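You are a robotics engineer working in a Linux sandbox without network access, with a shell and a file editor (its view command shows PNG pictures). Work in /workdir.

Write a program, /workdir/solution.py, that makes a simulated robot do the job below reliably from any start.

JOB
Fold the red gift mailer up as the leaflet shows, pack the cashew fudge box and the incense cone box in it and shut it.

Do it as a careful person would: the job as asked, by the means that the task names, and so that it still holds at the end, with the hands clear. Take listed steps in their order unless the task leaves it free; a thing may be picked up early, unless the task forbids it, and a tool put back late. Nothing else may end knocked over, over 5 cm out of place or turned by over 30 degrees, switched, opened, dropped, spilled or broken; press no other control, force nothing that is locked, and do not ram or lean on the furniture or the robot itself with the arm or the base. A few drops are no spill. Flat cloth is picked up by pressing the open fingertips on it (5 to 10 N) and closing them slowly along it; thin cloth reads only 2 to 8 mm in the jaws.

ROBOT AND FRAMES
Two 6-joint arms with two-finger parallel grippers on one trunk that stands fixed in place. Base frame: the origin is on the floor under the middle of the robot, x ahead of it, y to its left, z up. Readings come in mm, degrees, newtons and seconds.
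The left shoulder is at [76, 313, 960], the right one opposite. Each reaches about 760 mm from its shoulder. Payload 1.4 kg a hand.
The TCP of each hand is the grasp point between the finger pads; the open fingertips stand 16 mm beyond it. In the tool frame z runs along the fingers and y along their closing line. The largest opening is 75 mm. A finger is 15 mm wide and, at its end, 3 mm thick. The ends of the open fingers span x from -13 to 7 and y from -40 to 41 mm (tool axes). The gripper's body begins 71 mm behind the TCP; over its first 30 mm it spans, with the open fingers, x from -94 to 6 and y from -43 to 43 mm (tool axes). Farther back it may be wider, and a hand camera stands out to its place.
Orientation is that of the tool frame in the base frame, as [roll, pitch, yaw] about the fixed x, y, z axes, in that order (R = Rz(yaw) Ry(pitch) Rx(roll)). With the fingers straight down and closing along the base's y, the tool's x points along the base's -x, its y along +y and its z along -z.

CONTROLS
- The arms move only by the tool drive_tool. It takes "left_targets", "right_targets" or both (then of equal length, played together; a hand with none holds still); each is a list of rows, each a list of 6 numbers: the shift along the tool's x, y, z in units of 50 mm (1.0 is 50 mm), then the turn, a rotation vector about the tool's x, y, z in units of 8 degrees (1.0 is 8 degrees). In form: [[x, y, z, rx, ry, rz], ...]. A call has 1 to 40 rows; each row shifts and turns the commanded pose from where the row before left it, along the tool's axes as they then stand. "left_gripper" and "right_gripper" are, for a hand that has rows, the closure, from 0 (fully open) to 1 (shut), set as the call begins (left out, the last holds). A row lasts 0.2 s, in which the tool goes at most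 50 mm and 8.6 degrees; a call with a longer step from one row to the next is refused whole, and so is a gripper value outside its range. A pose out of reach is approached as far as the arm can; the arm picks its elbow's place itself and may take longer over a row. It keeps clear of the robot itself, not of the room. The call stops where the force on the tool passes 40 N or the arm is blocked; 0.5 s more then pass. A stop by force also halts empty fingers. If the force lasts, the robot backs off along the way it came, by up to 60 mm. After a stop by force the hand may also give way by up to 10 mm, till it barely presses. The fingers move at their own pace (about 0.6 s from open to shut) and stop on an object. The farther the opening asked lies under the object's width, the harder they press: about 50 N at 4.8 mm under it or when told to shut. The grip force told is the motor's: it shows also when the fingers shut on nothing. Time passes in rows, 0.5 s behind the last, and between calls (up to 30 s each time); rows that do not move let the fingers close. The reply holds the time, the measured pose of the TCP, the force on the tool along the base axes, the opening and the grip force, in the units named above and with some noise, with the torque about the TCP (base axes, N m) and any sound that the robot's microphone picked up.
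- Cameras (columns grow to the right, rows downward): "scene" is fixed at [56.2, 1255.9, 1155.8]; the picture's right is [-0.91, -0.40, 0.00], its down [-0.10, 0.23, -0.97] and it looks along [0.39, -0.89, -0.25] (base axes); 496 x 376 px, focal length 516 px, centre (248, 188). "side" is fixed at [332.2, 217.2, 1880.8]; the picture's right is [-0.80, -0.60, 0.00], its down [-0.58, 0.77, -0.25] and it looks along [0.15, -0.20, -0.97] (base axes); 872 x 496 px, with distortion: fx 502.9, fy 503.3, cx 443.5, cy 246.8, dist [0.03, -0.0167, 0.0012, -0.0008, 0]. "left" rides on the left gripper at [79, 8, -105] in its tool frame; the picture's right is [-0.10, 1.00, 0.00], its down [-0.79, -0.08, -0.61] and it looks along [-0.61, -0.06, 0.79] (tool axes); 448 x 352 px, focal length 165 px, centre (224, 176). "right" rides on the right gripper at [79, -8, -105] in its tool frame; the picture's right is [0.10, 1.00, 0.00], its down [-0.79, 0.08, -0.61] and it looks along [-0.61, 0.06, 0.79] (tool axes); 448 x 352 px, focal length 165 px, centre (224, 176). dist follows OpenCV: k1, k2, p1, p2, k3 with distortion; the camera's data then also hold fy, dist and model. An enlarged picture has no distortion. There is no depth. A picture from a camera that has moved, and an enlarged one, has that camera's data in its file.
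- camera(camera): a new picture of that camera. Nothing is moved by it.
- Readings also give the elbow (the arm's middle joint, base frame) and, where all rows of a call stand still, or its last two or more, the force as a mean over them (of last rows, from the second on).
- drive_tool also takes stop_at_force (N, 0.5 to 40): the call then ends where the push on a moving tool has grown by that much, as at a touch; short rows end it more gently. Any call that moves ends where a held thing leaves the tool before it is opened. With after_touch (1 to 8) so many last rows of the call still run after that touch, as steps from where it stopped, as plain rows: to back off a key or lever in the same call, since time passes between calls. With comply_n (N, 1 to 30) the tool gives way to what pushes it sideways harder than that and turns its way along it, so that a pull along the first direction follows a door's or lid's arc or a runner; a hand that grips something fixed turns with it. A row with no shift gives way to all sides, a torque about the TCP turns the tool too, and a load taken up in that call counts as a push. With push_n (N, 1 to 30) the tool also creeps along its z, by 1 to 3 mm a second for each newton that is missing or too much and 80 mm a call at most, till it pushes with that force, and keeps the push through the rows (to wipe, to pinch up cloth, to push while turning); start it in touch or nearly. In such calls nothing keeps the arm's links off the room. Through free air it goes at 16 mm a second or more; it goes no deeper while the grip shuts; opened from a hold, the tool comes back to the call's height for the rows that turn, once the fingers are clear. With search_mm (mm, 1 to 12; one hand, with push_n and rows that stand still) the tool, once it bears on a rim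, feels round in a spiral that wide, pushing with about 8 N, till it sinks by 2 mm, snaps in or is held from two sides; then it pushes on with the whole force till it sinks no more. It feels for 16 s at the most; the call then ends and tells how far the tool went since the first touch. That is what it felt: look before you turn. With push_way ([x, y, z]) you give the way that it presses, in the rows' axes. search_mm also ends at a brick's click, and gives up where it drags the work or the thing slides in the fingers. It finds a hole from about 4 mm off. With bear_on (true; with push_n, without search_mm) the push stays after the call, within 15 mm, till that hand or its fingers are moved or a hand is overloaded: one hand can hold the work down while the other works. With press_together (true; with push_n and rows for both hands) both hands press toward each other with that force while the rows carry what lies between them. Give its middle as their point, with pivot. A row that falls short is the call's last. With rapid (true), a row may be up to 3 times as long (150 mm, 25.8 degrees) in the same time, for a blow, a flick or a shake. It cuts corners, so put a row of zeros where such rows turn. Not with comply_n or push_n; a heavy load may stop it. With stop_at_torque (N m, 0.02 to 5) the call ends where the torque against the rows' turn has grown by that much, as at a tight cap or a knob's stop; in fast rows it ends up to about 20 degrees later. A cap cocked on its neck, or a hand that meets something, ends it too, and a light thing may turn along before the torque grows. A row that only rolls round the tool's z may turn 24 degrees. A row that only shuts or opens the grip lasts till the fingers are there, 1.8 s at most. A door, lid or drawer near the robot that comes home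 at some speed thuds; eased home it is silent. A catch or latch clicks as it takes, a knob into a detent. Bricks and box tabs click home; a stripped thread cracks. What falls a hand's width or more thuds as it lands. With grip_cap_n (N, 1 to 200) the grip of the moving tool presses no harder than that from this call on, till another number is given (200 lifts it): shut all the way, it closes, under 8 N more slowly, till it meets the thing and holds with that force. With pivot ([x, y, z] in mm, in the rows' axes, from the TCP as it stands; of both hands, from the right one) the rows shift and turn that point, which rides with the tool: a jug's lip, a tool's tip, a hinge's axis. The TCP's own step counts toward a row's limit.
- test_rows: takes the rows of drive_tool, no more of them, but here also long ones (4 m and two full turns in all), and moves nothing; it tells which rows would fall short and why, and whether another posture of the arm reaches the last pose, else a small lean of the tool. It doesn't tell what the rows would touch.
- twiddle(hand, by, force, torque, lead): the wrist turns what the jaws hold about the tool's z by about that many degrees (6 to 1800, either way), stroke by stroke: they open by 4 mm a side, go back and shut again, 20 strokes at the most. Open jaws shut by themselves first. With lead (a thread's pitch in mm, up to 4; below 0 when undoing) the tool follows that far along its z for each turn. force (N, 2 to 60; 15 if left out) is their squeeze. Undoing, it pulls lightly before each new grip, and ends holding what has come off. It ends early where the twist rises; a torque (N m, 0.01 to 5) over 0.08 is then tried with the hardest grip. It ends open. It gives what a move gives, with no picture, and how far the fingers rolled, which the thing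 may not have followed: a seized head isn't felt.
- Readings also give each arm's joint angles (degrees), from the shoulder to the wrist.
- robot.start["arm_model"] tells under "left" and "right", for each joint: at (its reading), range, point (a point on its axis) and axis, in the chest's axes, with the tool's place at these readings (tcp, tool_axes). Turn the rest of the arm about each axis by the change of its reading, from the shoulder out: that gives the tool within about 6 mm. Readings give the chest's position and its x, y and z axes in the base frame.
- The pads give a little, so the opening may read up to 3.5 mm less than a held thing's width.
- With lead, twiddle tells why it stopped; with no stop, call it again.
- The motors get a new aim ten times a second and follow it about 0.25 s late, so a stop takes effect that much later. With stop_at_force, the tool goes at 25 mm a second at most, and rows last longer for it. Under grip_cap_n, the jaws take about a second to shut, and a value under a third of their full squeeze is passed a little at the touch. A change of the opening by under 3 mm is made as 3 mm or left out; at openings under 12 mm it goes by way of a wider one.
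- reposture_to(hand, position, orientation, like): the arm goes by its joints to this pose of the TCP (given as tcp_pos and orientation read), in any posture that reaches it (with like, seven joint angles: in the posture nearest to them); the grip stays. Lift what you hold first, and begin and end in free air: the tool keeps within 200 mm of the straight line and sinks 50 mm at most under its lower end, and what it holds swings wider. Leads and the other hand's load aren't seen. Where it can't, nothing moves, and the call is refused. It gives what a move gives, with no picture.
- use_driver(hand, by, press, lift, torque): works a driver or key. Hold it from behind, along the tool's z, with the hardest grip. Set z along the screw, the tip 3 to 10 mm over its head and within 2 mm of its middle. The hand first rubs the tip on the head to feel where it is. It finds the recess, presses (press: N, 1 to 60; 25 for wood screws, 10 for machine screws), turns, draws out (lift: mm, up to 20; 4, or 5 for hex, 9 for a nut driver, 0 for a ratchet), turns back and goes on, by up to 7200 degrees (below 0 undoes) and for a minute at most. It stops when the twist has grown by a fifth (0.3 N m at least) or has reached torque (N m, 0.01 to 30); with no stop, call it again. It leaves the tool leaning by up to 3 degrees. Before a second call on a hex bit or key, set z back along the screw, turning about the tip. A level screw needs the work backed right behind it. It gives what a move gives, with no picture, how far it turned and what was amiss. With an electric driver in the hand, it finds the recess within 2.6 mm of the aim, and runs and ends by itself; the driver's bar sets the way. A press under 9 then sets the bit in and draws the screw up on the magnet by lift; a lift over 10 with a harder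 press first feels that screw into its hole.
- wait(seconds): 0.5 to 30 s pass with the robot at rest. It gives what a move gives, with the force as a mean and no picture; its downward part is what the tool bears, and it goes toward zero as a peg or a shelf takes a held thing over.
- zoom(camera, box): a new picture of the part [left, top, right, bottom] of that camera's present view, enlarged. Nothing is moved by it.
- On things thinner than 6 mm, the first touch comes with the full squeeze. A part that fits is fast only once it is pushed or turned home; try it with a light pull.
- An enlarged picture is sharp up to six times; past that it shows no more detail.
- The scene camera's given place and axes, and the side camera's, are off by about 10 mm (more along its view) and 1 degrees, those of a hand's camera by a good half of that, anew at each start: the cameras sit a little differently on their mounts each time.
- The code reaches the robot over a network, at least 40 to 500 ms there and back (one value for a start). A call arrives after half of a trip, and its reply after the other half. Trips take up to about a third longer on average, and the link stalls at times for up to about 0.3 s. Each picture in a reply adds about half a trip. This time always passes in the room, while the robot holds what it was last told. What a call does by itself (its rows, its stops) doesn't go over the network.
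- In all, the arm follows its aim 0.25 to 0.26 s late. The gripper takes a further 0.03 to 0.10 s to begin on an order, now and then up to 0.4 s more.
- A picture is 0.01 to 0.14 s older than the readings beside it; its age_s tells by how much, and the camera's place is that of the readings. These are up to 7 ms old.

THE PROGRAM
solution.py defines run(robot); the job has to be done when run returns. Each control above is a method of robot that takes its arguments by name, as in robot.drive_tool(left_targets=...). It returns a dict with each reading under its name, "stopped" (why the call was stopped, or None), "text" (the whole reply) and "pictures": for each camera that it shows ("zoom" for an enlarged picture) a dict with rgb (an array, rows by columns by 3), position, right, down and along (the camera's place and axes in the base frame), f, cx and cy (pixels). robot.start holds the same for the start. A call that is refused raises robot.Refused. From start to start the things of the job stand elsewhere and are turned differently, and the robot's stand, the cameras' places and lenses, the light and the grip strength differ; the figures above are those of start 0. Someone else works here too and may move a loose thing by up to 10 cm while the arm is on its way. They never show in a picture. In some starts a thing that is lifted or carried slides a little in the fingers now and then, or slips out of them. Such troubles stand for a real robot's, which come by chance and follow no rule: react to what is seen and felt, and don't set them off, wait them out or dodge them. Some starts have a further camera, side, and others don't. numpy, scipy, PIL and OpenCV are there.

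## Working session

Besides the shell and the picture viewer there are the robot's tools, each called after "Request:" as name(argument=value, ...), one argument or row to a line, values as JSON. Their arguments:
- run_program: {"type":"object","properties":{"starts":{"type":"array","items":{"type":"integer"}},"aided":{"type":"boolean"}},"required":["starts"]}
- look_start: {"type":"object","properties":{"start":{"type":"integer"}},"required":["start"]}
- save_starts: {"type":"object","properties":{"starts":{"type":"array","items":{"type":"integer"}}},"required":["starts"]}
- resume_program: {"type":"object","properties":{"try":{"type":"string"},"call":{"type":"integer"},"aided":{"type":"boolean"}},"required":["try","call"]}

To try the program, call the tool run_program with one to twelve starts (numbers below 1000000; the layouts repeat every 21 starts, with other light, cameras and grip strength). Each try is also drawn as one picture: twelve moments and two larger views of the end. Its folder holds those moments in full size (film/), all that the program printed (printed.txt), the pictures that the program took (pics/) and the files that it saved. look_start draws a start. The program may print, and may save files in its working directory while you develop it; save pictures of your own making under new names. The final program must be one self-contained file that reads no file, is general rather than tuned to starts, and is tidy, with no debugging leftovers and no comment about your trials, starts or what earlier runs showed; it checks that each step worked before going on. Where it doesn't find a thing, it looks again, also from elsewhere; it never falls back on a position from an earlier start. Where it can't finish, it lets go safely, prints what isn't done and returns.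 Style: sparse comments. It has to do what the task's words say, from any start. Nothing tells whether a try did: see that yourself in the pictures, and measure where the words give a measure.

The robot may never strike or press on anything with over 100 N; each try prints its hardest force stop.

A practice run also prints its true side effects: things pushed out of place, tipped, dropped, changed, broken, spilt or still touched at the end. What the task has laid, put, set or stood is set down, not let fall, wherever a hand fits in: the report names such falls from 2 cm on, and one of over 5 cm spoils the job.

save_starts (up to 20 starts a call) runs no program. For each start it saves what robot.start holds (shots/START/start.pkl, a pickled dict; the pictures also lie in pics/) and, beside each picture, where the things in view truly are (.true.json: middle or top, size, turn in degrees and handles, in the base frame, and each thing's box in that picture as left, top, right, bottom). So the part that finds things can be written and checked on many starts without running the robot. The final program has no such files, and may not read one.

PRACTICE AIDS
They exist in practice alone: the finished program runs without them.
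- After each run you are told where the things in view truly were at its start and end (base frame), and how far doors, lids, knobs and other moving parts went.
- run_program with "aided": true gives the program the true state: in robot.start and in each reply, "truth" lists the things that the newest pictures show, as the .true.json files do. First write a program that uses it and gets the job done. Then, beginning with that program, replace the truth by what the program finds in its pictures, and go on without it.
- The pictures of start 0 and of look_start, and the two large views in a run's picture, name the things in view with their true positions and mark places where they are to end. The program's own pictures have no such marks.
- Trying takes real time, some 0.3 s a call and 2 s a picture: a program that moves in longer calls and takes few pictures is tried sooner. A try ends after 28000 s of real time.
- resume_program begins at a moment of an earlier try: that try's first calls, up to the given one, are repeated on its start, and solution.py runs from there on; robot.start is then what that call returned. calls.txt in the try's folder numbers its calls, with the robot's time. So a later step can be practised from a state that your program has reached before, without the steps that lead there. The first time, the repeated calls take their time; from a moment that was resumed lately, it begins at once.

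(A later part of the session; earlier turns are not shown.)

```bash
cd /workdir && cat src/a_core.py src/b_arm.py src/c_shape.py
```

```text
import cv2
import numpy as np
from scipy.ndimage import distance_transform_edt
from scipy.optimize import least_squares
from scipy.spatial import cKDTree
from scipy.spatial.transform import Rotation

HANDS = ("left", "right")
EX, EY, EZ = np.eye(3)


class Failed(Exception):
    pass


# ---------------------------------------------------------------- geometry

def vec(*a):
    return np.array(a if len(a) > 1 else a[0], float)


def norm(v):
    return np.linalg.norm(v, axis=-1)


def unit(v):
    v = vec(v)
    return v / np.maximum(norm(v), 1e-9)[..., None]


def sind(a):
    return np.sin(np.radians(a))


def cosd(a):
    return np.cos(np.radians(a))


def atand(y, x):
    return np.degrees(np.arctan2(y, x))


def wrap(a):
    return (a + 180) % 360 - 180


def rot(v):
    return Rotation.from_rotvec(np.radians(v)).as_matrix()


def rotvec(R):
    return np.degrees(Rotation.from_matrix(R).as_rotvec())


def about(axis, a):
    """Turn by a (degrees, may be an array) about coordinate axis 0, 1 or 2."""
    a = np.asarray(a, float)
    i, j = (axis + 1) % 3, (axis + 2) % 3
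    R = np.zeros(a.shape + (3, 3))
    R[..., axis, axis] = 1
    R[..., i, i] = R[..., j, j] = cosd(a)
    R[..., j, i] = sind(a)
    R[..., i, j] = -R[..., j, i]
    return R


def pose(R=np.eye(3), p=(0, 0, 0)):
    p = vec(p)
    T = np.zeros(np.broadcast_shapes(R.shape[:-2], p.shape[:-1]) + (4, 4))
    T[..., :3, :3], T[..., :3, 3], T[..., 3, 3] = R, p, 1
    return T


def shift(*p):
    return pose(p=vec(*p))


def nudge(x):
    return pose(rot(x[3:6]), x[:3])


def flat_pose(x, y, yaw, z=0.0):
    return pose(about(2, yaw), (x, y, z))


def yaw_of(T):
    return atand(T[1, 0], T[0, 0])


def inv(T):
    R = np.swapaxes(T[..., :3, :3], -1, -2)
    return pose(R, -(R @ T[..., :3, 3:])[..., 0])


def carry(T, P):
    return vec(P) @ T[:3, :3].T + T[:3, 3]


def blend(S, T, f):
    R = S[:3, :3] @ rot(f * rotvec(S[:3, :3].T @ T[:3, :3]))
    return pose(R, S[:3, 3] + f * (T[:3, 3] - S[:3, 3]))


def facing(z, x):
    """Tool axes with the fingers along z and their straight edge toward x."""
    z = unit(z)
    x = unit(vec(x) - z * (z @ vec(x)))
    return np.c_[x, np.cross(z, x), z]


# -------------------------------------------------------------------- arms

JOINTS = [0, 1, 3, 4, 5, 6]
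LOWEST = vec(-140, -60, 24, -85, 6, -114)
HIGHEST = vec(165, 112, 168, 85, 174, 114)
STIFFNESS = vec(1.4, 1.4, 1.4, 0.175, 0.175, 0.175)  # N m per degree
FLANGE = vec([[0, 0, 1], [0, 1, 0], [-1, 0, 0]])
WRIST = vec(-44, 0, -166.3)
TIP = vec(0, 0, 16)

# Error model of an arm: base pose, joint zeros, play, sag and camera mount.
ERROR_MEAN = np.r_[np.zeros(12), 0, .1, .05, .15, .12, .2, 0, .02, .02, .35, .35, 0, np.zeros(6)]
ERROR_SPREAD = np.r_[8, 8, 8, 1, 1.2, 1, .7, 1.2, 1.2, 2.5, 2.5, 2.5,
                     .15, .01, .01, .1, .1, .2, .001, .03, .03, .2, .2, .001, 7, 7, 9, .6, .6, .6]


class Arm:
    def __init__(self, name, model, chest):
        self.name = name
        self.side = 1 if name == "left" else -1
        self.root = vec(*model["point"][0][:2], model["point"][1][2]) + chest
        self.error = ERROR_MEAN.copy()
        self.trim = np.zeros(3)
        self.mount = np.eye(4)
        self.q = self.goal = self.sent = None
        self.way = np.zeros(6)
        self.bias = np.zeros(6)
        self.force = np.zeros(3)
        self.point = TIP
        self.opening = self.width = 75.0
        self.load = np.zeros((0, 4))

    def chain(self, q):
        """Tool pose, joint points and joint axes of the ideal arm."""
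        q = np.moveaxis(vec(q), -1, 0)
        R1 = about(2, -self.side * q[0])
        R2, R3, R4 = (R1 @ about(1, a) for a in (q[1], q[1] + q[2] - 90, q[1] + q[2] + q[3] - 90))
        R5 = R4 @ about(2, self.side * (q[4] - 90))
        R = R5 @ about(0, -self.side * q[5]) @ FLANGE
        shoulder = self.root + 20 * R1[..., 0]
        elbow = shoulder + 264 * R2[..., 2]
        cuff = elbow + R3 @ vec(245, 0, 60)
        wrist = cuff + 74 * R4[..., 0]
        points = np.stack([self.root + 0 * elbow, shoulder, elbow, cuff, wrist, wrist], -2)
        axes = np.stack([-self.side * R1[..., 2], R1[..., 1], R1[..., 1], R1[..., 1],
                         self.side * R4[..., 2], -self.side * R5[..., 0]], -2)
        return pose(R, wrist - R @ WRIST), points, axes

    def solve(self, T):
        """Joint angles of the ideal arm; the elbow reads under its limit where T is too far."""
        R = T[..., :3, :3]
        w = T[..., :3, 3] + R @ WRIST - self.root
        turn = atand(w[..., 1], w[..., 0])
        L = about(2, -turn) @ R @ FLANGE.T
        pitch = atand(-L[..., 2, 0], L[..., 0, 0])
        swing = np.degrees(np.arcsin(np.clip(L[..., 1, 0], -1, 1)))
        roll = atand(-L[..., 1, 2], L[..., 1, 1])
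        r = np.hypot(w[..., 0], w[..., 1]) - 20 - 74 * cosd(pitch)
        z = w[..., 2] + 74 * sind(pitch)
        fore = np.hypot(245, 60)
        c = (r * r + z * z - 264 ** 2 - fore ** 2) / (2 * 264 * fore)
        bend = np.degrees(np.arccos(np.clip(c, -1, 1)))
        q2 = atand(r, z) - atand(fore * sind(bend), 264 + fore * cosd(bend))
        q3 = bend + atand(60, 245)
        return np.stack([-self.side * turn, q2, q3 - 100 * np.maximum(c - 1, 0), pitch + 90 - q2 - q3,
                         90 + self.side * swing, -self.side * roll], -1)

    def weight(self, q):
        """Torque of gravity on each joint."""
        T, P, X = self.chain(q)
        P = np.moveaxis(P, -2, 0)
        hand = T[..., :3, 3] + T[..., :3, :3] @ vec(-42, 0, -92)
        links = [(0, P[0]), (1.24, (P[1] + P[2]) / 2), (.85, (P[2] + P[3]) / 2),
                 (.46, (P[3] + 3 * P[4]) / 4), (.35, P[4]), (.55, hand)]
        arms = np.stack([sum(m * (c - P[i]) for m, c in links[i:]) for i in range(6)], -2)
        return 9.81e-3 * (X[..., 1] * arms[..., 0] - X[..., 0] * arms[..., 1])

    def slack(self, q, way, error):
        load = self.weight(q)
        play = np.tanh(load / 0.02)
        play[..., 0] = way
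        return error[6:12] + error[12:18] * play + error[18:24] * load

    def footing(self, error):
        return shift(self.root) @ nudge(error[:6]) @ shift(-self.root)

    def model(self, q, way, error):
        return self.footing(error) @ self.chain(q + self.slack(q, way, error))[0]

    def tool(self, q=None):
        """Where the tool truly is at the motor angles q."""
        return shift(self.trim) @ self.model(self.q if q is None else q, 0, self.error)

    def angles(self, T):
        q = self.solve(inv(shift(self.trim) @ self.footing(self.error)) @ T)
        return q - self.slack(q - self.error[6:12], 0, self.error)

    def eye(self, q=None):
        return self.tool(q) @ self.mount @ nudge(self.error[24:])

    def at(self, point=None):
        return carry(self.tool(), self.point if point is None else point)

    def lever(self, q, point):
        """Motion of a tool point (m) per radian of each joint."""
        T, P, X = self.chain(q)
        return np.cross(X, carry(T, point) - P) / 1000

    def friction(self, q):
        return vec(.37, .45 + .115 * abs(self.weight(q)[1]), 1, .9, .8, .7)

    def command(self, q, force):
        """Motor aims that hold q against friction while the tool pushes with force."""
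        aim = q + self.way * self.friction(q) - vec(0, .25, 0, .1, 0, 0) + self.bias
        aim += self.lever(q, self.point) @ force / STIFFNESS
        return np.clip(aim, LOWEST - 2.5, HIGHEST + 2.5)

    def push(self):
        """Force that the tool exerts, from how far the three big joints trail their aims."""
        lag = (self.sent - self.q - self.way * self.friction(self.q) + vec(0, .25, 0, .1, 0, 0)) * STIFFNESS
        trust = 1 / (STIFFNESS * self.friction(self.q))
        return np.linalg.lstsq(self.lever(self.q, self.point) * trust[:, None], lag * trust, rcond=None)[0]


def room_in_joints(q):
    return np.minimum(q - LOWEST, HIGHEST - q).min(-1)


class Body:
    """Moves both arms along true poses, making up for their friction and softness."""

    def __init__(self, robot):
        self.robot = robot
        start = robot.start
        self.arms = {h: Arm(h, start["arm_model"][h], np.round(start["chest position"])) for h in HANDS}
        self.left, self.right = self.arms.values()
        self.heard = ""
        self.read(start)
        for h, arm in self.arms.items():
            arm.goal = arm.sent = arm.q
            picture = start["pictures"][h]
            arm.mount = inv(arm.chain(arm.q)[0]) @ pose(facing(picture["along"], picture["right"]), picture["position"])

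    def other(self, arm):
        return self.right if arm is self.left else self.left

    def read(self, reply):
        for h, arm in self.arms.items():
            R = Rotation.from_euler("xyz", reply[h + "_orientation"], degrees=True).as_matrix()
            arm.q = arm.solve(pose(R, reply[h + "_tcp_pos"]))
            arm.width = reply[h + "_gripper_width"]
        self.reply = reply

    def reposture(self, arm, q):
        T = arm.chain(q)[0]
        angles = Rotation.from_matrix(T[:3, :3]).as_euler("xyz", degrees=True)
        self.read(self.robot.reposture_to(hand=arm.name, position=T[:3, 3].tolist(), orientation=angles.tolist(),
                                          like=np.insert(q, 2, 0).tolist()))
        arm.way = np.clip((q - arm.q) / arm.friction(q), -1, 1)
        arm.sent, arm.goal = q, arm.q

    def drive(self, plans, rest=0, fade=3, **options):
        """plans: for each arm a list of (motor angles, force), one for each row."""
        count = max(1, max(len(p) for p in plans.values()) + rest)
        aims = {}
        for arm, plan in plans.items():
            aims[arm] = [arm.sent]
            for i in range(count):
                q, arm.force = plan[min(i, len(plan) - 1)] if plan else (arm.goal, arm.force)
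                arm.way = np.clip(arm.way + (q - arm.goal) / 0.12, -1, 1)
                arm.bias *= np.exp(-np.abs(q - arm.goal) / fade)
                arm.goal = q
                aims[arm].append(arm.command(q, arm.force))
        rows = {arm: [] for arm in plans}
        for i in range(count):
            for parts in range(1, 40):
                steps = {}
                for arm in plans:
                    T = arm.chain(np.linspace(aims[arm][i], aims[arm][i + 1], parts + 1))[0]
                    D = inv(T[:-1]) @ T[1:]
                    steps[arm] = np.c_[D[:, :3, 3] / 50, rotvec(D[:, :3, :3]) / 8]
                if all(norm(s.reshape(-1, 3)).max() < 0.99 for s in steps.values()):
                    break
            for arm in plans:
                rows[arm] += steps[arm].tolist()
        for arm in plans:
            arm.sent = aims[arm][-1]
        for i in range(0, len(rows[arm]), 40):
            call = dict(options)
            for arm in plans:
                call[arm.name + "_targets"] = rows[arm][i:i + 40]
                call[arm.name + "_gripper"] = float(np.clip(1 - arm.opening / 75, 0, 1))
            self.read(self.robot.drive_tool(**call))
            self.heard += self.reply["text"]
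            reason = self.reply["stopped"] or "out of reach" * ("out of reach" in self.reply["text"])
            if reason:
                left = {}
                for arm in self.arms.values():
                    arm.sent, plan = arm.q, plans.get(arm, [])
                    left[arm] = plan[np.argmin([norm(q - arm.q) for q, _ in plan] + [np.inf]):]
                if "left the tool" in reason and not any(len(arm.load) for arm in left):
                    return self.drive(left, rest, fade, **options)
                for arm in left:
                    arm.goal, arm.way, arm.force = arm.q, np.zeros(6), np.zeros(3)
                raise Failed("an arm " + reason)

    def track(self, arm, way, step=12.0, turn=6.0, rows=1):
        """Rows through poses of the arm's working point; each is T or (T, force)."""
        S, F = arm.tool(arm.goal) @ shift(arm.point), arm.force
        poses, forces = [], []
        for item in way:
            T, G = item if isinstance(item, tuple) else (item, np.zeros(3))
            n = int(np.ceil(max(norm(T[:3, 3] - S[:3, 3]) / step, norm(rotvec(S[:3, :3].T @ T[:3, :3])) / turn,
                                norm(G - F) / 2.5, rows)))
            for f in np.arange(1, n + 1) / n:
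                poses.append(blend(S, T, f) @ shift(-arm.point))
                forces.append(F + f * (G - F))
            S, F = T, G
        q = arm.angles(np.array(poses))
        if room_in_joints(q).min() < -3:
            raise Failed(f"a move is beyond the {arm.name} arm's reach")
        return list(zip(q, forces))

    def move(self, arm, *way, step=12.0, turn=6.0, rest=0):
        self.drive({arm: self.track(arm, way, step, turn)}, rest)

    def pursue(self, stops, most=3.0, step=8.0):
        """Move each arm to its stop, then add up to the force most for what it has trailed."""
        plans = {arm: self.track(arm, [stop], step) for arm, stop in stops.items()}
        count = max(len(plan) for plan in plans.values())
        self.drive({arm: self.track(arm, [stop], step, rows=count) for arm, stop in stops.items()}, fade=25)
        for arm in stops:
            limit = most * norm(arm.lever(arm.q, arm.point)) / STIFFNESS + 0.3
            arm.bias = np.clip(arm.bias + 0.6 * (arm.goal - arm.q), -limit, limit)

    def follow(self, arm, *way, most=3.0, step=8.0):
        for stop in way:
            self.pursue({arm: stop}, most, step)

    def swing(self, goals, rest=0):
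        """Move by the joints through the given lists of angles."""
        plans = {}
        for arm, stops in goals.items():
            plans[arm], q = [], arm.goal
            for stop in stops:
                n = int(np.abs(stop - q).max() / 5) + 1
                plans[arm] += [(a, np.zeros(3)) for a in np.linspace(q, stop, n + 1)[1:]]
                q = stop
        self.drive(plans, rest)

    def settle(self, arm, within=1.2, tries=4):
        for _ in range(tries):
            if norm(arm.at() - carry(arm.tool(arm.goal), arm.point)) < within:
                return
            miss = arm.goal - arm.q
            off = np.abs(miss) * norm(arm.lever(arm.q, arm.point)) * 17.5 > within / 2
            back = off & (miss * arm.way < 0.9 * np.abs(miss))
            arm.bias = np.where(back, 0, arm.bias + 0.8 * np.clip(miss, -1, 1) * off)
            arm.way = np.where(off, np.sign(miss), arm.way)
            self.drive({arm: []})

    def grip(self, arm, opening, rest=3, **options):
        arm.opening = opening
        self.drive({arm: []}, rest, **options)



# ------------------------------------------------------------------ shapes

CARD = 3.0
SIDES = {"L": -1, "R": 1}
WALLS = {"F": -1, "B": 1}


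def cut_blank():
    """Panels as (parent, hinge point, hinge axis, outline); x runs along the box and y toward the lid."""
    def mirrored(half):
        return half + [(-x, y) for x, y in half[::-1]]

    ear = [(100.5, 65.3), (154, 65.3), (157.8, 69), (157.8, 106.3), (133, 120.3), (100.5, 122.3)]
    wing = [(92.8, 127.6), (100.2, 128.3), (109.5, 131.9), (118.5, 138.7), (128.5, 149.3), (138.6, 164.1),
            (146.3, 177.8), (146.3, 218.3), (92.8, 237.3)]
    cuts = {
        "base": (None, (0, 0), (1, 0), mirrored([(103.2, -61.5), (103.2, 61.5)])),
        "F": ("base", (0, -61.5), (-1, 0),
              mirrored([(3, -114.5), (8, -118), (10.5, -124.5), (100.5, -124.5), (100.5, -61.5)])),
        "B": ("base", (0, 61.5), (1, 0), mirrored([(100.5, 61.5), (100.5, 124.6)])),
        "lid": ("B", (0, 124.6), (1, 0), mirrored([(92.8, 124.6), (92.8, 244.1)])),
        "tuck": ("lid", (0, 244.1), (1, 0),
                 mirrored([(87.8, 244.1), (87.8, 279), (86.2, 287.4), (81.4, 294.4), (74.4, 299.2), (66, 300.8)]))}
    for n, s in SIDES.items():
        for name, parent, hinge, outline in (
                ("earF", "F", 99.9, vec(ear) * (1, -1)), ("earB", "B", 99.9, ear), ("wing", "lid", 92, wing),
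                ("outer", "base", 103.2, [(103.2, -62), (166.3, -63), (166.3, 63), (103.2, 62)]),
                ("top", "outer" + n, 166.3, [(166.3, -59), (173.2, -58.7), (173.2, 58.7), (166.3, 59)]),
                ("inner", "top" + n, 173.2, [(173.2, -58.7), (234.8, -56), (234.8, 56), (173.2, 58.7)])):
            cuts[name + n] = (parent, (s * hinge, 0), (0, -s), vec(outline) * (s, 1))
    panels = {}
    for name, (parent, hinge, axis, outline) in cuts.items():
        outline = vec(outline)
        outline = outline[::int(np.sign(cv2.contourArea(np.float32(outline), True)))]
        panels[name] = (parent, vec(*hinge, 0), vec(*axis, 0), np.c_[outline, np.zeros(len(outline))])
    return panels


PANELS = cut_blank()
CREASES = list(PANELS)[1:]


def panel_poses(folds, place=np.eye(4)):
    poses = {None: place @ shift(0, 0, CARD / 2)}
    for name, (parent, hinge, axis, _) in PANELS.items():
        R = about(int(axis[1] != 0), axis.sum() * folds.get(name, 0))
        poses[name] = poses[parent] @ pose(R, hinge - R @ hinge)
    return poses


def block(xs, ys, zs):
    return vec([(x, y, z) for x in xs for y in ys for z in zs])


def rod(a, b, radius):
    R = facing(b - a, (.3, .5, .8))
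    ring = radius * about(2, np.arange(0, 360, 45))[:, :, 0] @ R.T
    return np.r_[a + ring, b + ring]


def hand_parts(opening):
    """Corners of the convex parts of a hand, in the tool's frame."""
    cuts = [(16, -7, 3), (-6, -25, 5.5), (-27, -50, 13), (-46, -96, 22), (-65, -96, 23)]
    parts = [np.concatenate([block((x, 7), (s * opening / 2, s * (opening / 2 + y)), [z]) for z, x, y in pair])
             for s in (-1, 1) for pair in zip(cuts, cuts[1:])]
    return parts + [block((-95, 7), (-43, 43), (-60, -82)), block((-93, -70), (-15, 15), (-82, -104)),
                    block((-15, 70), (-12, 12), (-124, -110)), block((68, 102), (-20, 20), (-133, -96))]


def arm_parts(arm, q, opening):
    T = arm.tool(q)
    ideal, P, X = arm.chain(q)
    wrist = carry(T, WRIST)
    swivel = T[:3, :3] @ ideal[:3, :3].T @ X[4] * arm.side
    return [carry(T, part) for part in hand_parts(opening)] + [
        rod(carry(T, (-44, 0, -82)), carry(T, (-44, 0, -195)), 31), rod(wrist + 30 * swivel, wrist + 98 * swivel, 35),
        rod(wrist + 45 * swivel, P[3], 28), rod(P[3] - 36 * X[3], P[3] + 36 * X[3], 35),
        rod(P[3], P[2] + 60 * np.cross(unit(P[3] - P[2]), X[2]), 32), rod(P[2], P[1], 42)]
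```

```bash
cd /workdir && cat src/c_space.py src/e_gauge.py src/f_job.py dev/mk.py dev/dry.py dev/aid.py dev/hooks.py
```

```text
# -------------------------------------------------------------- free space

def panel_dots(outline, cell=5):
    (x0, y0, _), (x1, y1, _) = outline.min(0), outline.max(0)
    inside = [(x, y, 0) for x in np.arange(x0, x1, cell) for y in np.arange(y0, y1, cell)
              if cv2.pointPolygonTest(np.float32(outline[:, :2]), (x, y), False) > 0]
    rim = [np.linspace(a, b, int(norm(b - a) / cell) + 2)[1:] for a, b in zip(outline, np.roll(outline, -1, 0))]
    return np.concatenate([inside] + rim)


PANEL_DOTS = {name: panel_dots(panel[3]) for name, panel in PANELS.items()}
BEAM = vec([(-80, -405, 700), (157, 405, 895)])


def hand_balls(opening):
    """Balls (x, y, z, radius) that cover a hand, in the tool's frame."""
    fingers = [(13, -8, 3, 3.5), (4, -17, 4.5, 5), (-7, -26, 6, 6), (-19, -41, 10, 7.5), (-33, -64, 16, 10),
               (-51, -96, 22, 13)]
    balls = [(x, s * (opening + thick) / 2, z, r) for z, back, thick, r in fingers for s in (-1, 1)
             for x in np.linspace(back + r, 8 - r, int((7 - back) / r / 1.5) + 1)]
    balls += [(x, y, -71, 14) for x in np.linspace(-83, -5, 5) for y in (-31, 0, 31)]
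    balls += [(x, 0, -117, 13) for x in (0, 18, 36, 54)] + [(-44, 0, z, 33) for z in (-110, -140, -170)]
    return vec(balls + [(85, 0, -115, 27), (-80, 0, -93, 17)])


def arm_balls(arm, q, opening=None):
    """Centres and radii of balls that cover an arm, for one posture or many."""
    T, P, X = arm.chain(q + arm.slack(q, 0, arm.error))
    P, X = np.moveaxis(P, -2, 0), np.moveaxis(X, -2, 0)
    hand = np.r_[hand_balls(arm.opening if opening is None else opening), arm.load]
    swivel = arm.side * X[4]
    rods = [(P[4] + 45 * swivel, P[4] + 72 * swivel, 38, 2), (P[4] + 45 * swivel, P[3], 28, 3),
            (P[3] - 14 * X[3], P[3] + 14 * X[3], 39, 2), (P[2], (P[1] + P[2]) / 2, 45, 4),
            (P[3], P[2] + 60 * np.cross(unit(P[3] - P[2]), X[2]), 34, 8)]
    links = np.concatenate([np.linspace(a, b, n, axis=-2) for a, b, _, n in rods], -2)
    centres = np.concatenate([hand[:, :3] @ np.swapaxes(T[..., :3, :3], -1, -2) + T[..., None, :3, 3], links], -2)
    return carry(arm.footing(arm.error), centres), np.r_[hand[:, 3], [r for _, _, r, n in rods for _ in range(n)]]


class Space:
    """How far an arm stays from the trunk, the table, given dots and the other arm in given postures."""

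    CELL = 8
    FAR = 675

    def __init__(self, arm, table, dots, other=None, postures=()):
        self.arm, self.table = arm, table
        self.corner = vec(-40, -640, table - 16)
        cells = np.float32(self.corner) + self.CELL * np.moveaxis(np.indices((100, 180, 70), np.float32), 0, -1)
        free = np.ones(cells.shape[:3], bool)
        free[self.index(np.r_[dots, [self.corner]], free)] = False
        for q in postures:
            for centre, radius in zip(*arm_balls(other, q)):
                near = tuple(slice(max(i - 7, 0), i + 8) for i in self.index(centre, free))
                free[near] &= norm(cells[near] - centre) > radius + 14
        self.field = distance_transform_edt(free, self.CELL)

    def index(self, P, grid):
        cell = np.clip(np.rint((P - self.corner) / self.CELL), 0, vec(grid.shape) - 1)
        return tuple(np.moveaxis(cell.astype(int), -1, 0))

    def distance(self, P):
        trunk = norm(P - np.clip(P, *BEAM)) - 8
        return np.minimum(self.field[self.index(P, self.field)], np.minimum(trunk, self.FAR - P[..., 0]))

    def clearance(self, q):
        P, radius = arm_balls(self.arm, q)
        return (np.minimum(self.distance(P), P[..., 2] - self.table - 22) - radius).min(-1)

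    def route(self, start, end, margin=24):
        """A short way through the joints' space, as a list of stops."""
        rng = np.random.default_rng(0)
        size = vec(8, 7, 6, 4, 3, 1.5)
        ends = self.clearance(vec(start, end)) - 4
        best, via = np.inf, np.linspace(start, end, 4)[1:3]
        for spread in (0, 50, 120, 200, 120, 60, 200, 100, 40, 25):
            jump = rng.normal(size=(80, 1, 6)) + 0.6 * rng.normal(size=(80, 2, 6))
            vias = np.clip(via + spread * jump[:80 if spread else 1] / size, LOWEST + 2, HIGHEST - 2)
            stops = np.concatenate([0 * vias[:, :1] + start, vias, 0 * vias[:, :1] + end], 1)
            q = np.linspace(stops[:, :-1], stops[:, 1:], 15, axis=2).reshape(len(stops), -1, 6)
            need = np.minimum(ends[0] + 0.1 * norm((q - start) * size), ends[1] + 0.1 * norm((q - end) * size))
            lack = np.maximum(np.minimum(need, margin) - self.clearance(q), 0)
            cost = norm(np.diff(stops, axis=1) * size).sum(1) + 60 * lack.max(1) + 10 * lack.sum(1)
            k = cost.argmin()
            if cost[k] < best:
                best, via, worst = cost[k], vias[k], lack[k].max()
            if worst == 0 and spread < 100:
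                break
        if worst > 0.7 * margin:
            raise Failed(f"no free way for the {self.arm.name} arm")
        return [*via, end]


def crowding(arm, T, card, table, others):
    """How much room the arm lacks with its working point at the poses T; only the fingertips may touch."""
    q = arm.angles(T @ shift(-arm.point))
    P, radius = arm_balls(arm, q)
    wish = radius + np.interp(radius, (3.5, 5, 6, 10, 14), (-9, -1, 2.5, 8, 13))
    lacks = [wish + CARD / 2 - card.query(P, distance_upper_bound=62)[0], 1.3 * (wish + table - P[..., 2] + 4 * (radius > 7)),
             0.7 * (radius + 24 - norm(P - np.clip(P, *BEAM))),
             1.3 * (vec(10, 10, 20, 12, 10, 10) - np.minimum(q - LOWEST, HIGHEST - q))]
    lacks += [0.6 * (radius + size + 30 - tree.query(P, distance_upper_bound=125)[0]) for size, tree in others]
    return sum(np.maximum(lack.max(-1), 0) ** 2 for lack in lacks)


def ease(arm, poses, mailers, other, postures, freedom=30):
    """Turn the hand away from the wished poses, smoothly and as little as gives it room."""
    rng = np.random.default_rng(0)
    cards = [cKDTree(mailer.dots()) for mailer in mailers]
    P, radius = arm_balls(other, vec(postures))
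    others = [(size, cKDTree(P[:, (radius > low) & (radius <= high)].reshape(-1, 3)))
              for low, size, high in ((0, 7, 10), (10, 14, 20), (20, 31, 33), (33, 38, 99))]
    wished = vec(poses)[:, None]
    turns = np.zeros((len(poses), 3))
    for spread in freedom * vec(1, 0.45, 0.2):
        tries = turns[:, None] + unit(rng.normal(size=(160, 3))) * np.linspace(0, 1, 160)[:, None] ** 0.45 * spread
        choices = wished @ pose(rot(tries.reshape(-1, 3)).reshape(len(poses), -1, 3, 3))
        total, before = np.zeros(1), []
        for i, card in enumerate(cards):
            steps = total + (norm(tries[i, :, None] - tries[i - 1]) / 6) ** 2 * (i > 0)
            before.append(steps.argmin(1))
            total = (steps.min(1) + (norm(tries[i]) / 10) ** 2
                     + crowding(arm, choices[i], card, mailers[i].place[2, 3], others))
        picks = [total.argmin()]
        for links in before[:0:-1]:
            picks.insert(0, links[picks[0]])
        turns = tries[range(len(picks)), picks]
    return choices[range(len(picks)), picks]


# ------------------------------------------------------------- calibration

PARK = vec(0, -25, 110, 72, 90, 0)


def take_view(body, arm, margin=4):
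    view = View(body.robot.camera(camera=arm.name)["pictures"][arm.name])
    view.T = arm.eye()
    other = body.other(arm)
    view.hide([carry(arm.tool(), part) for part in hand_parts(arm.width)[:-2]]
              + arm_parts(arm, arm.q, arm.width)[-6:] + arm_parts(other, other.q, other.width), margin)
    return view


def viewpoints(arm, mailer, lens, count):
    """Postures, as unlike as may be, from which the hand's camera sees the blank."""
    table = mailer.place[2, 3]
    hull = np.r_[block((-96, 7), (-60, 60), (-82, 16)), block([102], (-20, 20), (-133, -96))]

    def safe(q):
        T = arm.chain(q)[0]
        P = hull @ np.swapaxes(T[..., :3, :3], -1, -2) + T[..., None, :3, 3]
        x, y, z = np.moveaxis(P, -1, 0)
        return ((z > table + 70) & (x < 590) & (arm.side * y > -120) & ((x > 190) | (z > arm.root[2] + 40))).all(-1)

    q = np.random.default_rng(1).uniform((-45, 0, 32, 0, 40, -105), (70, 85, 140, 80, 140, 105), (20000, 6))
    q = q[safe(q) & (arm.chain(q)[0][:, 2, 3] < table + 190)]
    rim = carry(mailer.place, RIM[::12])
    eyes = arm.chain(q)[0] @ arm.mount
    worth = vec([lens.sees(lens.project(rim, T)).mean() - norm(rim - T[:3, 3]).mean() / 1500 for T in eyes])
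    q = q[np.argsort(-worth)[:len(q) // 3]]
    tour = [arm.goal]
    for _ in range(count):
        novelty = norm((q[:, None] - tour) / (30, 30, 40, 25, 25, 70)).min(1)
        tour += [next((stop for stop in q[np.argsort(-novelty)] if safe(np.linspace(tour[-1], stop, 12)[1:]).all()),
                      tour[-1])]
    return tour[1:]


class Gauge:
    """Learns the true geometry of the arms from what their cameras see of the blank."""

    def __init__(self, body):
        self.body = body
        self.places = []
        self.sights = {arm: [] for arm in body.arms.values()}
        self.tips = {}

    def note(self, arm, view, mailer):
        H = locate_camera(view, mailer)
        if H is not None:
            doubt = 6 * np.linalg.inv(H) + np.diag(vec(.5, .5, .5, .15, .15, .15) ** 2)
            self.sights[arm].append((arm.q, arm.way[0], len(self.places) - 1, inv(mailer.place) @ view.T,
                                     np.linalg.cholesky(np.linalg.inv(doubt)).T))
        return H is not None

    def misfit(self, arm, error, places):
        out = [(error - ERROR_MEAN) / ERROR_SPREAD]
        if self.sights[arm]:
            q, way, which, seen, weight = (np.array(column) for column in zip(*self.sights[arm]))
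            D = inv(places[which] @ seen) @ arm.model(q, way, error) @ arm.mount @ nudge(error[24:])
            out.append((weight @ np.c_[D[:, :3, 3], rotvec(D[:, :3, :3])][..., None]).ravel())
        if arm in self.tips:
            lens, pixels = self.tips[arm]
            out.append((lens.project(APEX, arm.mount @ nudge(error[24:])) - pixels).ravel() / 0.25)
        return np.concatenate(out)

    def solve(self):
        """Fit both arms and the places where the blank has lain; gives its present place."""
        arms, n = list(self.sights), len(ERROR_MEAN)

        def places(x):
            return np.array([flat_pose(*p) for p in x[2 * n:].reshape(-1, 4)])

        def misfit(x):
            return np.concatenate([self.misfit(arm, x[i * n:i * n + n], places(x)) for i, arm in enumerate(arms)])

        x = np.concatenate([arm.error for arm in arms] + [(*T[:2, 3], yaw_of(T), T[2, 3]) for T in self.places])
        x = least_squares(misfit, x, loss="soft_l1", f_scale=3, x_scale="jac", max_nfev=10, ftol=1e-3).x
        for i, arm in enumerate(arms):
            arm.error = x[i * n:i * n + n]
        self.places = list(places(x))
        return self.places[-1]

    def tour(self, arm, mailer, lens, count):
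        views = []
        for q in viewpoints(arm, mailer, lens, count):
            self.body.swing({arm: [q]}, rest=1)
            views.append(take_view(self.body, arm, 12))
            if self.note(arm, views[-1], mailer) and len(self.sights[arm]) in (2, 4):
                mailer.place = self.solve()
        self.solve()
        tips = find_fingertips(views, arm.mount @ nudge(arm.error[24:]))
        if tips is not None:
            self.tips[arm] = lens, tips
        self.body.swing({arm: [np.r_[arm.goal[0], PARK[1:]], PARK]})
        mailer.place = self.solve()

    def calibrate(self):
        body = self.body
        arms = sorted(body.arms.values(), key=lambda arm: arm.side * arm.at()[1])
        for arm in arms:
            body.reposture(arm, PARK)
        lenses = {arm: take_view(body, arm, 12) for arm in arms}
        score, place = max((spot_blank(view, 740) for view in lenses.values()), key=lambda found: found[0])
        mailer = Mailer(place)
        self.places.append(place)
        for arm in body.arms.values():
            self.note(arm, lenses[arm], mailer)
        mailer.place = self.solve()
        for arm in body.arms.values():
            self.tour(arm, mailer, lenses[arm], 10)
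        return mailer


# ----------------------------------------------------------------- the job

def lean(toward, tilt, edge):
    """Tool axes: fingers down, their ends tilted toward one bearing and their straight edge facing another."""
    return rot(tilt * vec(sind(toward), -cosd(toward), 0)) @ facing(-EZ, (cosd(edge), sind(edge), 0))


class Job:
    def __init__(self, robot):
        self.body = Body(robot)
        self.mailer = None

    def at(self, p, R, force=None):
        """A pose, and the force to push with, given in the mailer's frame."""
        T = self.mailer.place @ pose(R, p)
        return T if force is None else (T, self.mailer.place[:3, :3] @ vec(force))

    def look(self, arms=None, **doubts):
        views = [take_view(self.body, arm) for arm in arms or self.body.arms.values()]
        self.mailer, share = fit_mailer(views, self.mailer, doubts)

    def travel(self, arm, T):
        """Bring the arm's working point to a pose through free air."""
        end = arm.angles(T @ shift(-arm.point))
        if room_in_joints(end) < -3:
            raise Failed(f"a place is beyond the {arm.name} arm's reach")
        self.go(arm, end)

    def space(self, arm, dots=np.zeros((0, 3)), postures=None):
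        other = self.body.other(arm)
        return Space(arm, self.mailer.place[2, 3], dots, other, [other.goal] if postures is None else postures)

    def go(self, arm, q):
        self.body.swing({arm: self.space(arm, self.mailer.dots()).route(arm.goal, q)}, rest=1)
# mk.py runfile [RUN TAG] : build a dev solution.py (optionally resuming a checkpoint)
import sys,glob,base64,re,json,os
os.chdir('/workdir')
s=''.join(open(f).read() for f in sorted(glob.glob('src/*.py')))+'\n'+open('dev/aid.py').read()+open('dev/hooks.py').read()
if len(sys.argv)>2:
    f=sorted(glob.glob(f'runs/{sys.argv[2]}*/ck_{sys.argv[3]}_*.bin'))[-1]; n=int(f[:-4].split('_')[-1]); d=os.path.dirname(f); st=d.split('start')[1]
    s+=f"N0={n}\nSTATE='{base64.b64encode(open(f,'rb').read()).decode()}'\n"; print('resume',d[5:],n)
else: s+="N0=0\nSTATE=None\n"
open('solution.py','w').write(s+open(sys.argv[1]).read())
# dry run of a resumed dev solution.py: ideal robot, no physics; prints joint room and gaps for each drive
import os,sys,pickle,traceback
os.chdir('/tmp'); SRC=open('/workdir/solution.py').read(); exec(compile(SRC,'solution','exec')); _sh=sheet if 'sheet' in dir() else None
exec(open('/workdir/dev/geo.py').read())
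class Fake:
    class Refused(Exception): pass
    start=pickle.load(open('/workdir/shots/0/start.pkl','rb'))
    def __getattr__(s,n): return lambda **k:dict(s.start,text='clock',stopped=None)
Body.read=lambda s,reply:None
IMS=[]; V='-v' in sys.argv
def where():
    return '<'.join(f'{f.name}:{f.lineno}' for f in traceback.extract_stack()[::-1] if f.filename=='solution' and f.name not in('move','swing','track'))
def drive(s,plans,rest=0,**o):
    n=max(len(p) for p in plans.values()); g=(999,); t=(999,); room=(999,)
    for i in range(n):
        for a,p in plans.items():
            if p: a.q,a.force=p[min(i,len(p)-1)]; a.goal=a.sent=a.q; m=np.minimum(a.q-LOWEST,HIGHEST-a.q); room=min(room,(round(m.min()),a.name[0]+str(m.argmin()+1)))
        if i%2==0 or i==n-1:
            P=[arm_parts(a,a.q,a.opening) for a in s.arms.values()]; g=min(g,apart(*P),*[apart(p[:-1],[block((-75,156),(-400,400),(830,895))])[:2]+('BEAM',) for p in P])
            t=min([t]+[(round(p[:,2].min()-J.mailer.place[2,3]),k) for Q in P for k,p in zip(PN,Q) if k not in('f0','f1')])
    for a in plans:
        a.width=max(a.opening,2.5); lag=a.command(a.q,a.force)-a.q; D=inv(a.chain(a.q)[0])@a.chain(a.q+lag)[0]
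        if abs(lag).max()>14: print(where(),'LAG',a.name,lag.round(),round(norm(D[:3,3])),round(norm(rotvec(D[:3,:3]))))
    if n and (V or room[0]<3 or g[0]<20 or t[0]<12): print(where(),'room',*room,'| arms',*g,'| table',*t)
Body.drive=drive
_tr=Body.track
def track(s,*a,**k):
    global room_in_joints
    f=room_in_joints; room_in_joints=lambda q:np.zeros(1)
    try: return _tr(s,*a,**k)
    finally: room_in_joints=f
Body.track=track
Job.look=lambda s,*a,**k:None
def say(*a): print(*a)
def show(tag='',only=None,**folds):
    P=[arm_parts(a,a.q,a.opening) for a in (L,R)]; f=J.mailer.folds|folds
    print(tag,*[{k:f'{g}{n}' for k,(g,n) in gaps(p,f,J.mailer.place,7).items() if n!='f0'} for p,a in zip(P,(L,R)) if only in(a,None)]); IMS.append(draw(P,f,J.mailer.place,eye=eval(os.environ.get('EYE','(1,.1,.35)'))))
def snap(*a,**k): pass
tipzoom=snap
def ck(t): pass
_b0=begin
def begin(robot):
    _b0(robot); r.truth|={'cashew fudge box':dict(centre=(391,-28,753),yaw=169),'incense cone box':dict(centre=(376,-120,753),yaw=174),'red gift mailer':dict(centre=(0,0,0),yaw=0,tilt=0)}
def dbg(n,l,W):
    Q=J.mailer.place[:3,:3].T@vec(W)[:,:3,:3]; print(n,"lack %.1f"%l,*["(%.0f,%.0f,%.0f)"%(atand(q[1,2],q[0,2]),np.degrees(np.arccos(-q[2,2])),atand(q[1,0],q[0,0])) for q in Q])
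def now(k): return J.mailer.folds[k]
def see(*a): pass
def need(**k): J.mailer.folds|={n:v+10 for n,v in k.items()}
try: run(Fake()); print('dry ok')
except Exception: traceback.print_exc()
if IMS: sheet(IMS)
import pickle, time
np.set_printoptions(precision=1, suppress=True, linewidth=220)
SH={'front wall':'F','back wall':'B','lid':'lid','tuck flap':'tuck','left lid wing':'wingL','right lid wing':'wingR','left front ear':'earFL','right front ear':'earFR','left back ear':'earBL','right back ear':'earBR','left outer wall':'outerL','right outer wall':'outerR','left wall top':'topL','right wall top':'topR','left inner wall':'innerL','right inner wall':'innerR'}
class Spy:
    def __init__(s,robot,n=0): s.r=robot; s.start=robot.start; s.Refused=robot.Refused; s.n=n; s.truth={}; s.fresh=set(); s.note(robot.start); s.t0=time.time()
    def note(s,r):
        s.fresh=set()
        for t in r.get('truth') or []:
            k=SH.get(t['name'][16:],t['name']); s.truth[k]=t; s.fresh.add(k)
    def __getattr__(s,name):
        def f(**k):
            r=getattr(s.r,name)(**k); s.n+=1; s.note(r)
            if name in('drive_tool','reposture_to','wait'):
                odd=[l for l in r['text'].split('\n') if not l.startswith(('clock','left_','right_','chest','left joints','right joints'))]
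                if odd: log('  !!',s.n,odd)
            return r
        return f
    def mailer(s):
        t=s.truth['red gift mailer']; return flat_pose(*t['centre'][:2],t['yaw'],740)
    def line(s,keys=None):
        if 'red gift mailer' not in s.truth: return ''
        t=s.truth['red gift mailer']
        return f"M{[int(x) for x in t['centre']]} {t['yaw']:.0f} t{t['tilt']} "+' '.join(f"{k}={s.truth[k]['now']:.0f}"+('' if k in s.fresh else '?') for k in SH.values() if k in s.truth and (k in keys if keys else abs(s.truth[k]['now'])>=1))
_LOG=open('log.txt','w')
def log(*a): print(*a,file=_LOG,flush=True)
def zoom_at(robot,c,name,P,half):
    d=vec(P)-c['position']; z=d@c['along']
    x=c['cx']+c['f']*(d@c['right'])/z; y=c['cy']+c['f']*(d@c['down'])/z; H,W=c['rgb'].shape[:2]
    b=min(half*c['f']/z,H/2); a=b*W/H
    x=np.clip(x,a,W-a); y=np.clip(y,b,H-b)
    return robot.zoom(camera=name,box=[int(x-a),int(y-b),int(x+a),int(y+b)])
import io, base64, zlib
class _Pk(pickle.Pickler):
    def persistent_id(s,o):
        if isinstance(o,Spy): return '@robot'
        if isinstance(o,type) and o.__module__==Failed.__module__ and globals().get(o.__name__) is o: return o.__name__
class _Un(pickle.Unpickler):
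    def persistent_load(s,n): return s.robot if n=='@robot' else globals()[n]
def dump(o,name):
    f=io.BytesIO(); _Pk(f).dump(o); open(name,'wb').write(zlib.compress(f.getvalue(),1))
def undump(data,robot=None):
    u=_Un(io.BytesIO(zlib.decompress(data))); u.robot=robot; return u.load()
def ck(tag):
    dump(J,f'ck_{tag}_{r.n}.bin'); log('== ck',tag,r.n,f'{time.time()-r.t0:.0f}s')
def begin(robot):
    global r,J,b,L,R
    r=Spy(robot,N0)
    J=undump(base64.b64decode(STATE),r) if STATE else Job(r)
    b=J.body; L,R=b.left,b.right
    if STATE: b.read(robot.start)
    return J
def sh(a,tag=''):
    M=J.mailer.place
    log(r.n,tag,a.name[0],carry(inv(M),carry(a.tool(a.goal),a.point)),carry(inv(M),a.at()),'F',M[:3,:3].T@a.push(),'w',a.width)
def snap(u=0,v=0,h=40,half=170,cam='scene'):
    zoom_at(r,CAMS[cam],cam,carry(J.mailer.place,(u,v,h)),half); log(r.n,'snap',' '.join(f"{k}={r.truth[k]['now']:.0f}" for k in SH.values() if k in r.fresh and abs(r.truth[k]["now"])>=.5))
def mline(m):
    return f"{m.place[:3,3]} {yaw_of(m.place):.1f} "+' '.join(f'{k}={v:.0f}' for k,v in m.folds.items() if abs(v)>=1.5)
def show(*a,**k): pass
def dbg(*a): pass
_begin=begin
def begin(robot):
    global CAMS
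    _begin(robot)
    if not STATE: J.cams={k:dict(p,rgb=np.zeros(p['rgb'].shape[:2],bool)) for k,p in robot.start['pictures'].items()}
    CAMS=J.cams
    return J
_fit=fit_mailer
def fit_mailer(views,mailer,*a,**k):
    out=_fit(views,mailer,*a,**k)
    dump(dict(views=[(np.uint8(v.rgb),v.f,v.centre,v.T,v.hidden) for v in views],guess=mailer,args=a,out=out,truth=r.truth,fresh=r.fresh),f'fit_{r.n:03d}.bin')
    log(r.n,'fit',mline(out[0]),'q=%.2f'%out[1]); return out
def go(**k):
    b.swing({b.arms[h]:[b.arms[h].angles(T@shift(-b.arms[h].point))] for h,T in k.items()},1)
def tipzoom(a,half=36):
    v=View(CAMS[a.name]); v.T=a.eye(); x,y=v.project(a.at())
    r.zoom(camera=a.name,box=[int(x-half),int(y-half*.786),int(x+half),int(y+half*.786)]); log(r.n,'tip',' '.join(f"{k}={r.truth[k]['now']:.1f}" for k in SH.values() if k in r.fresh and abs(r.truth[k]["now"])>=.5))
Arm.load=np.zeros((0,4))
```

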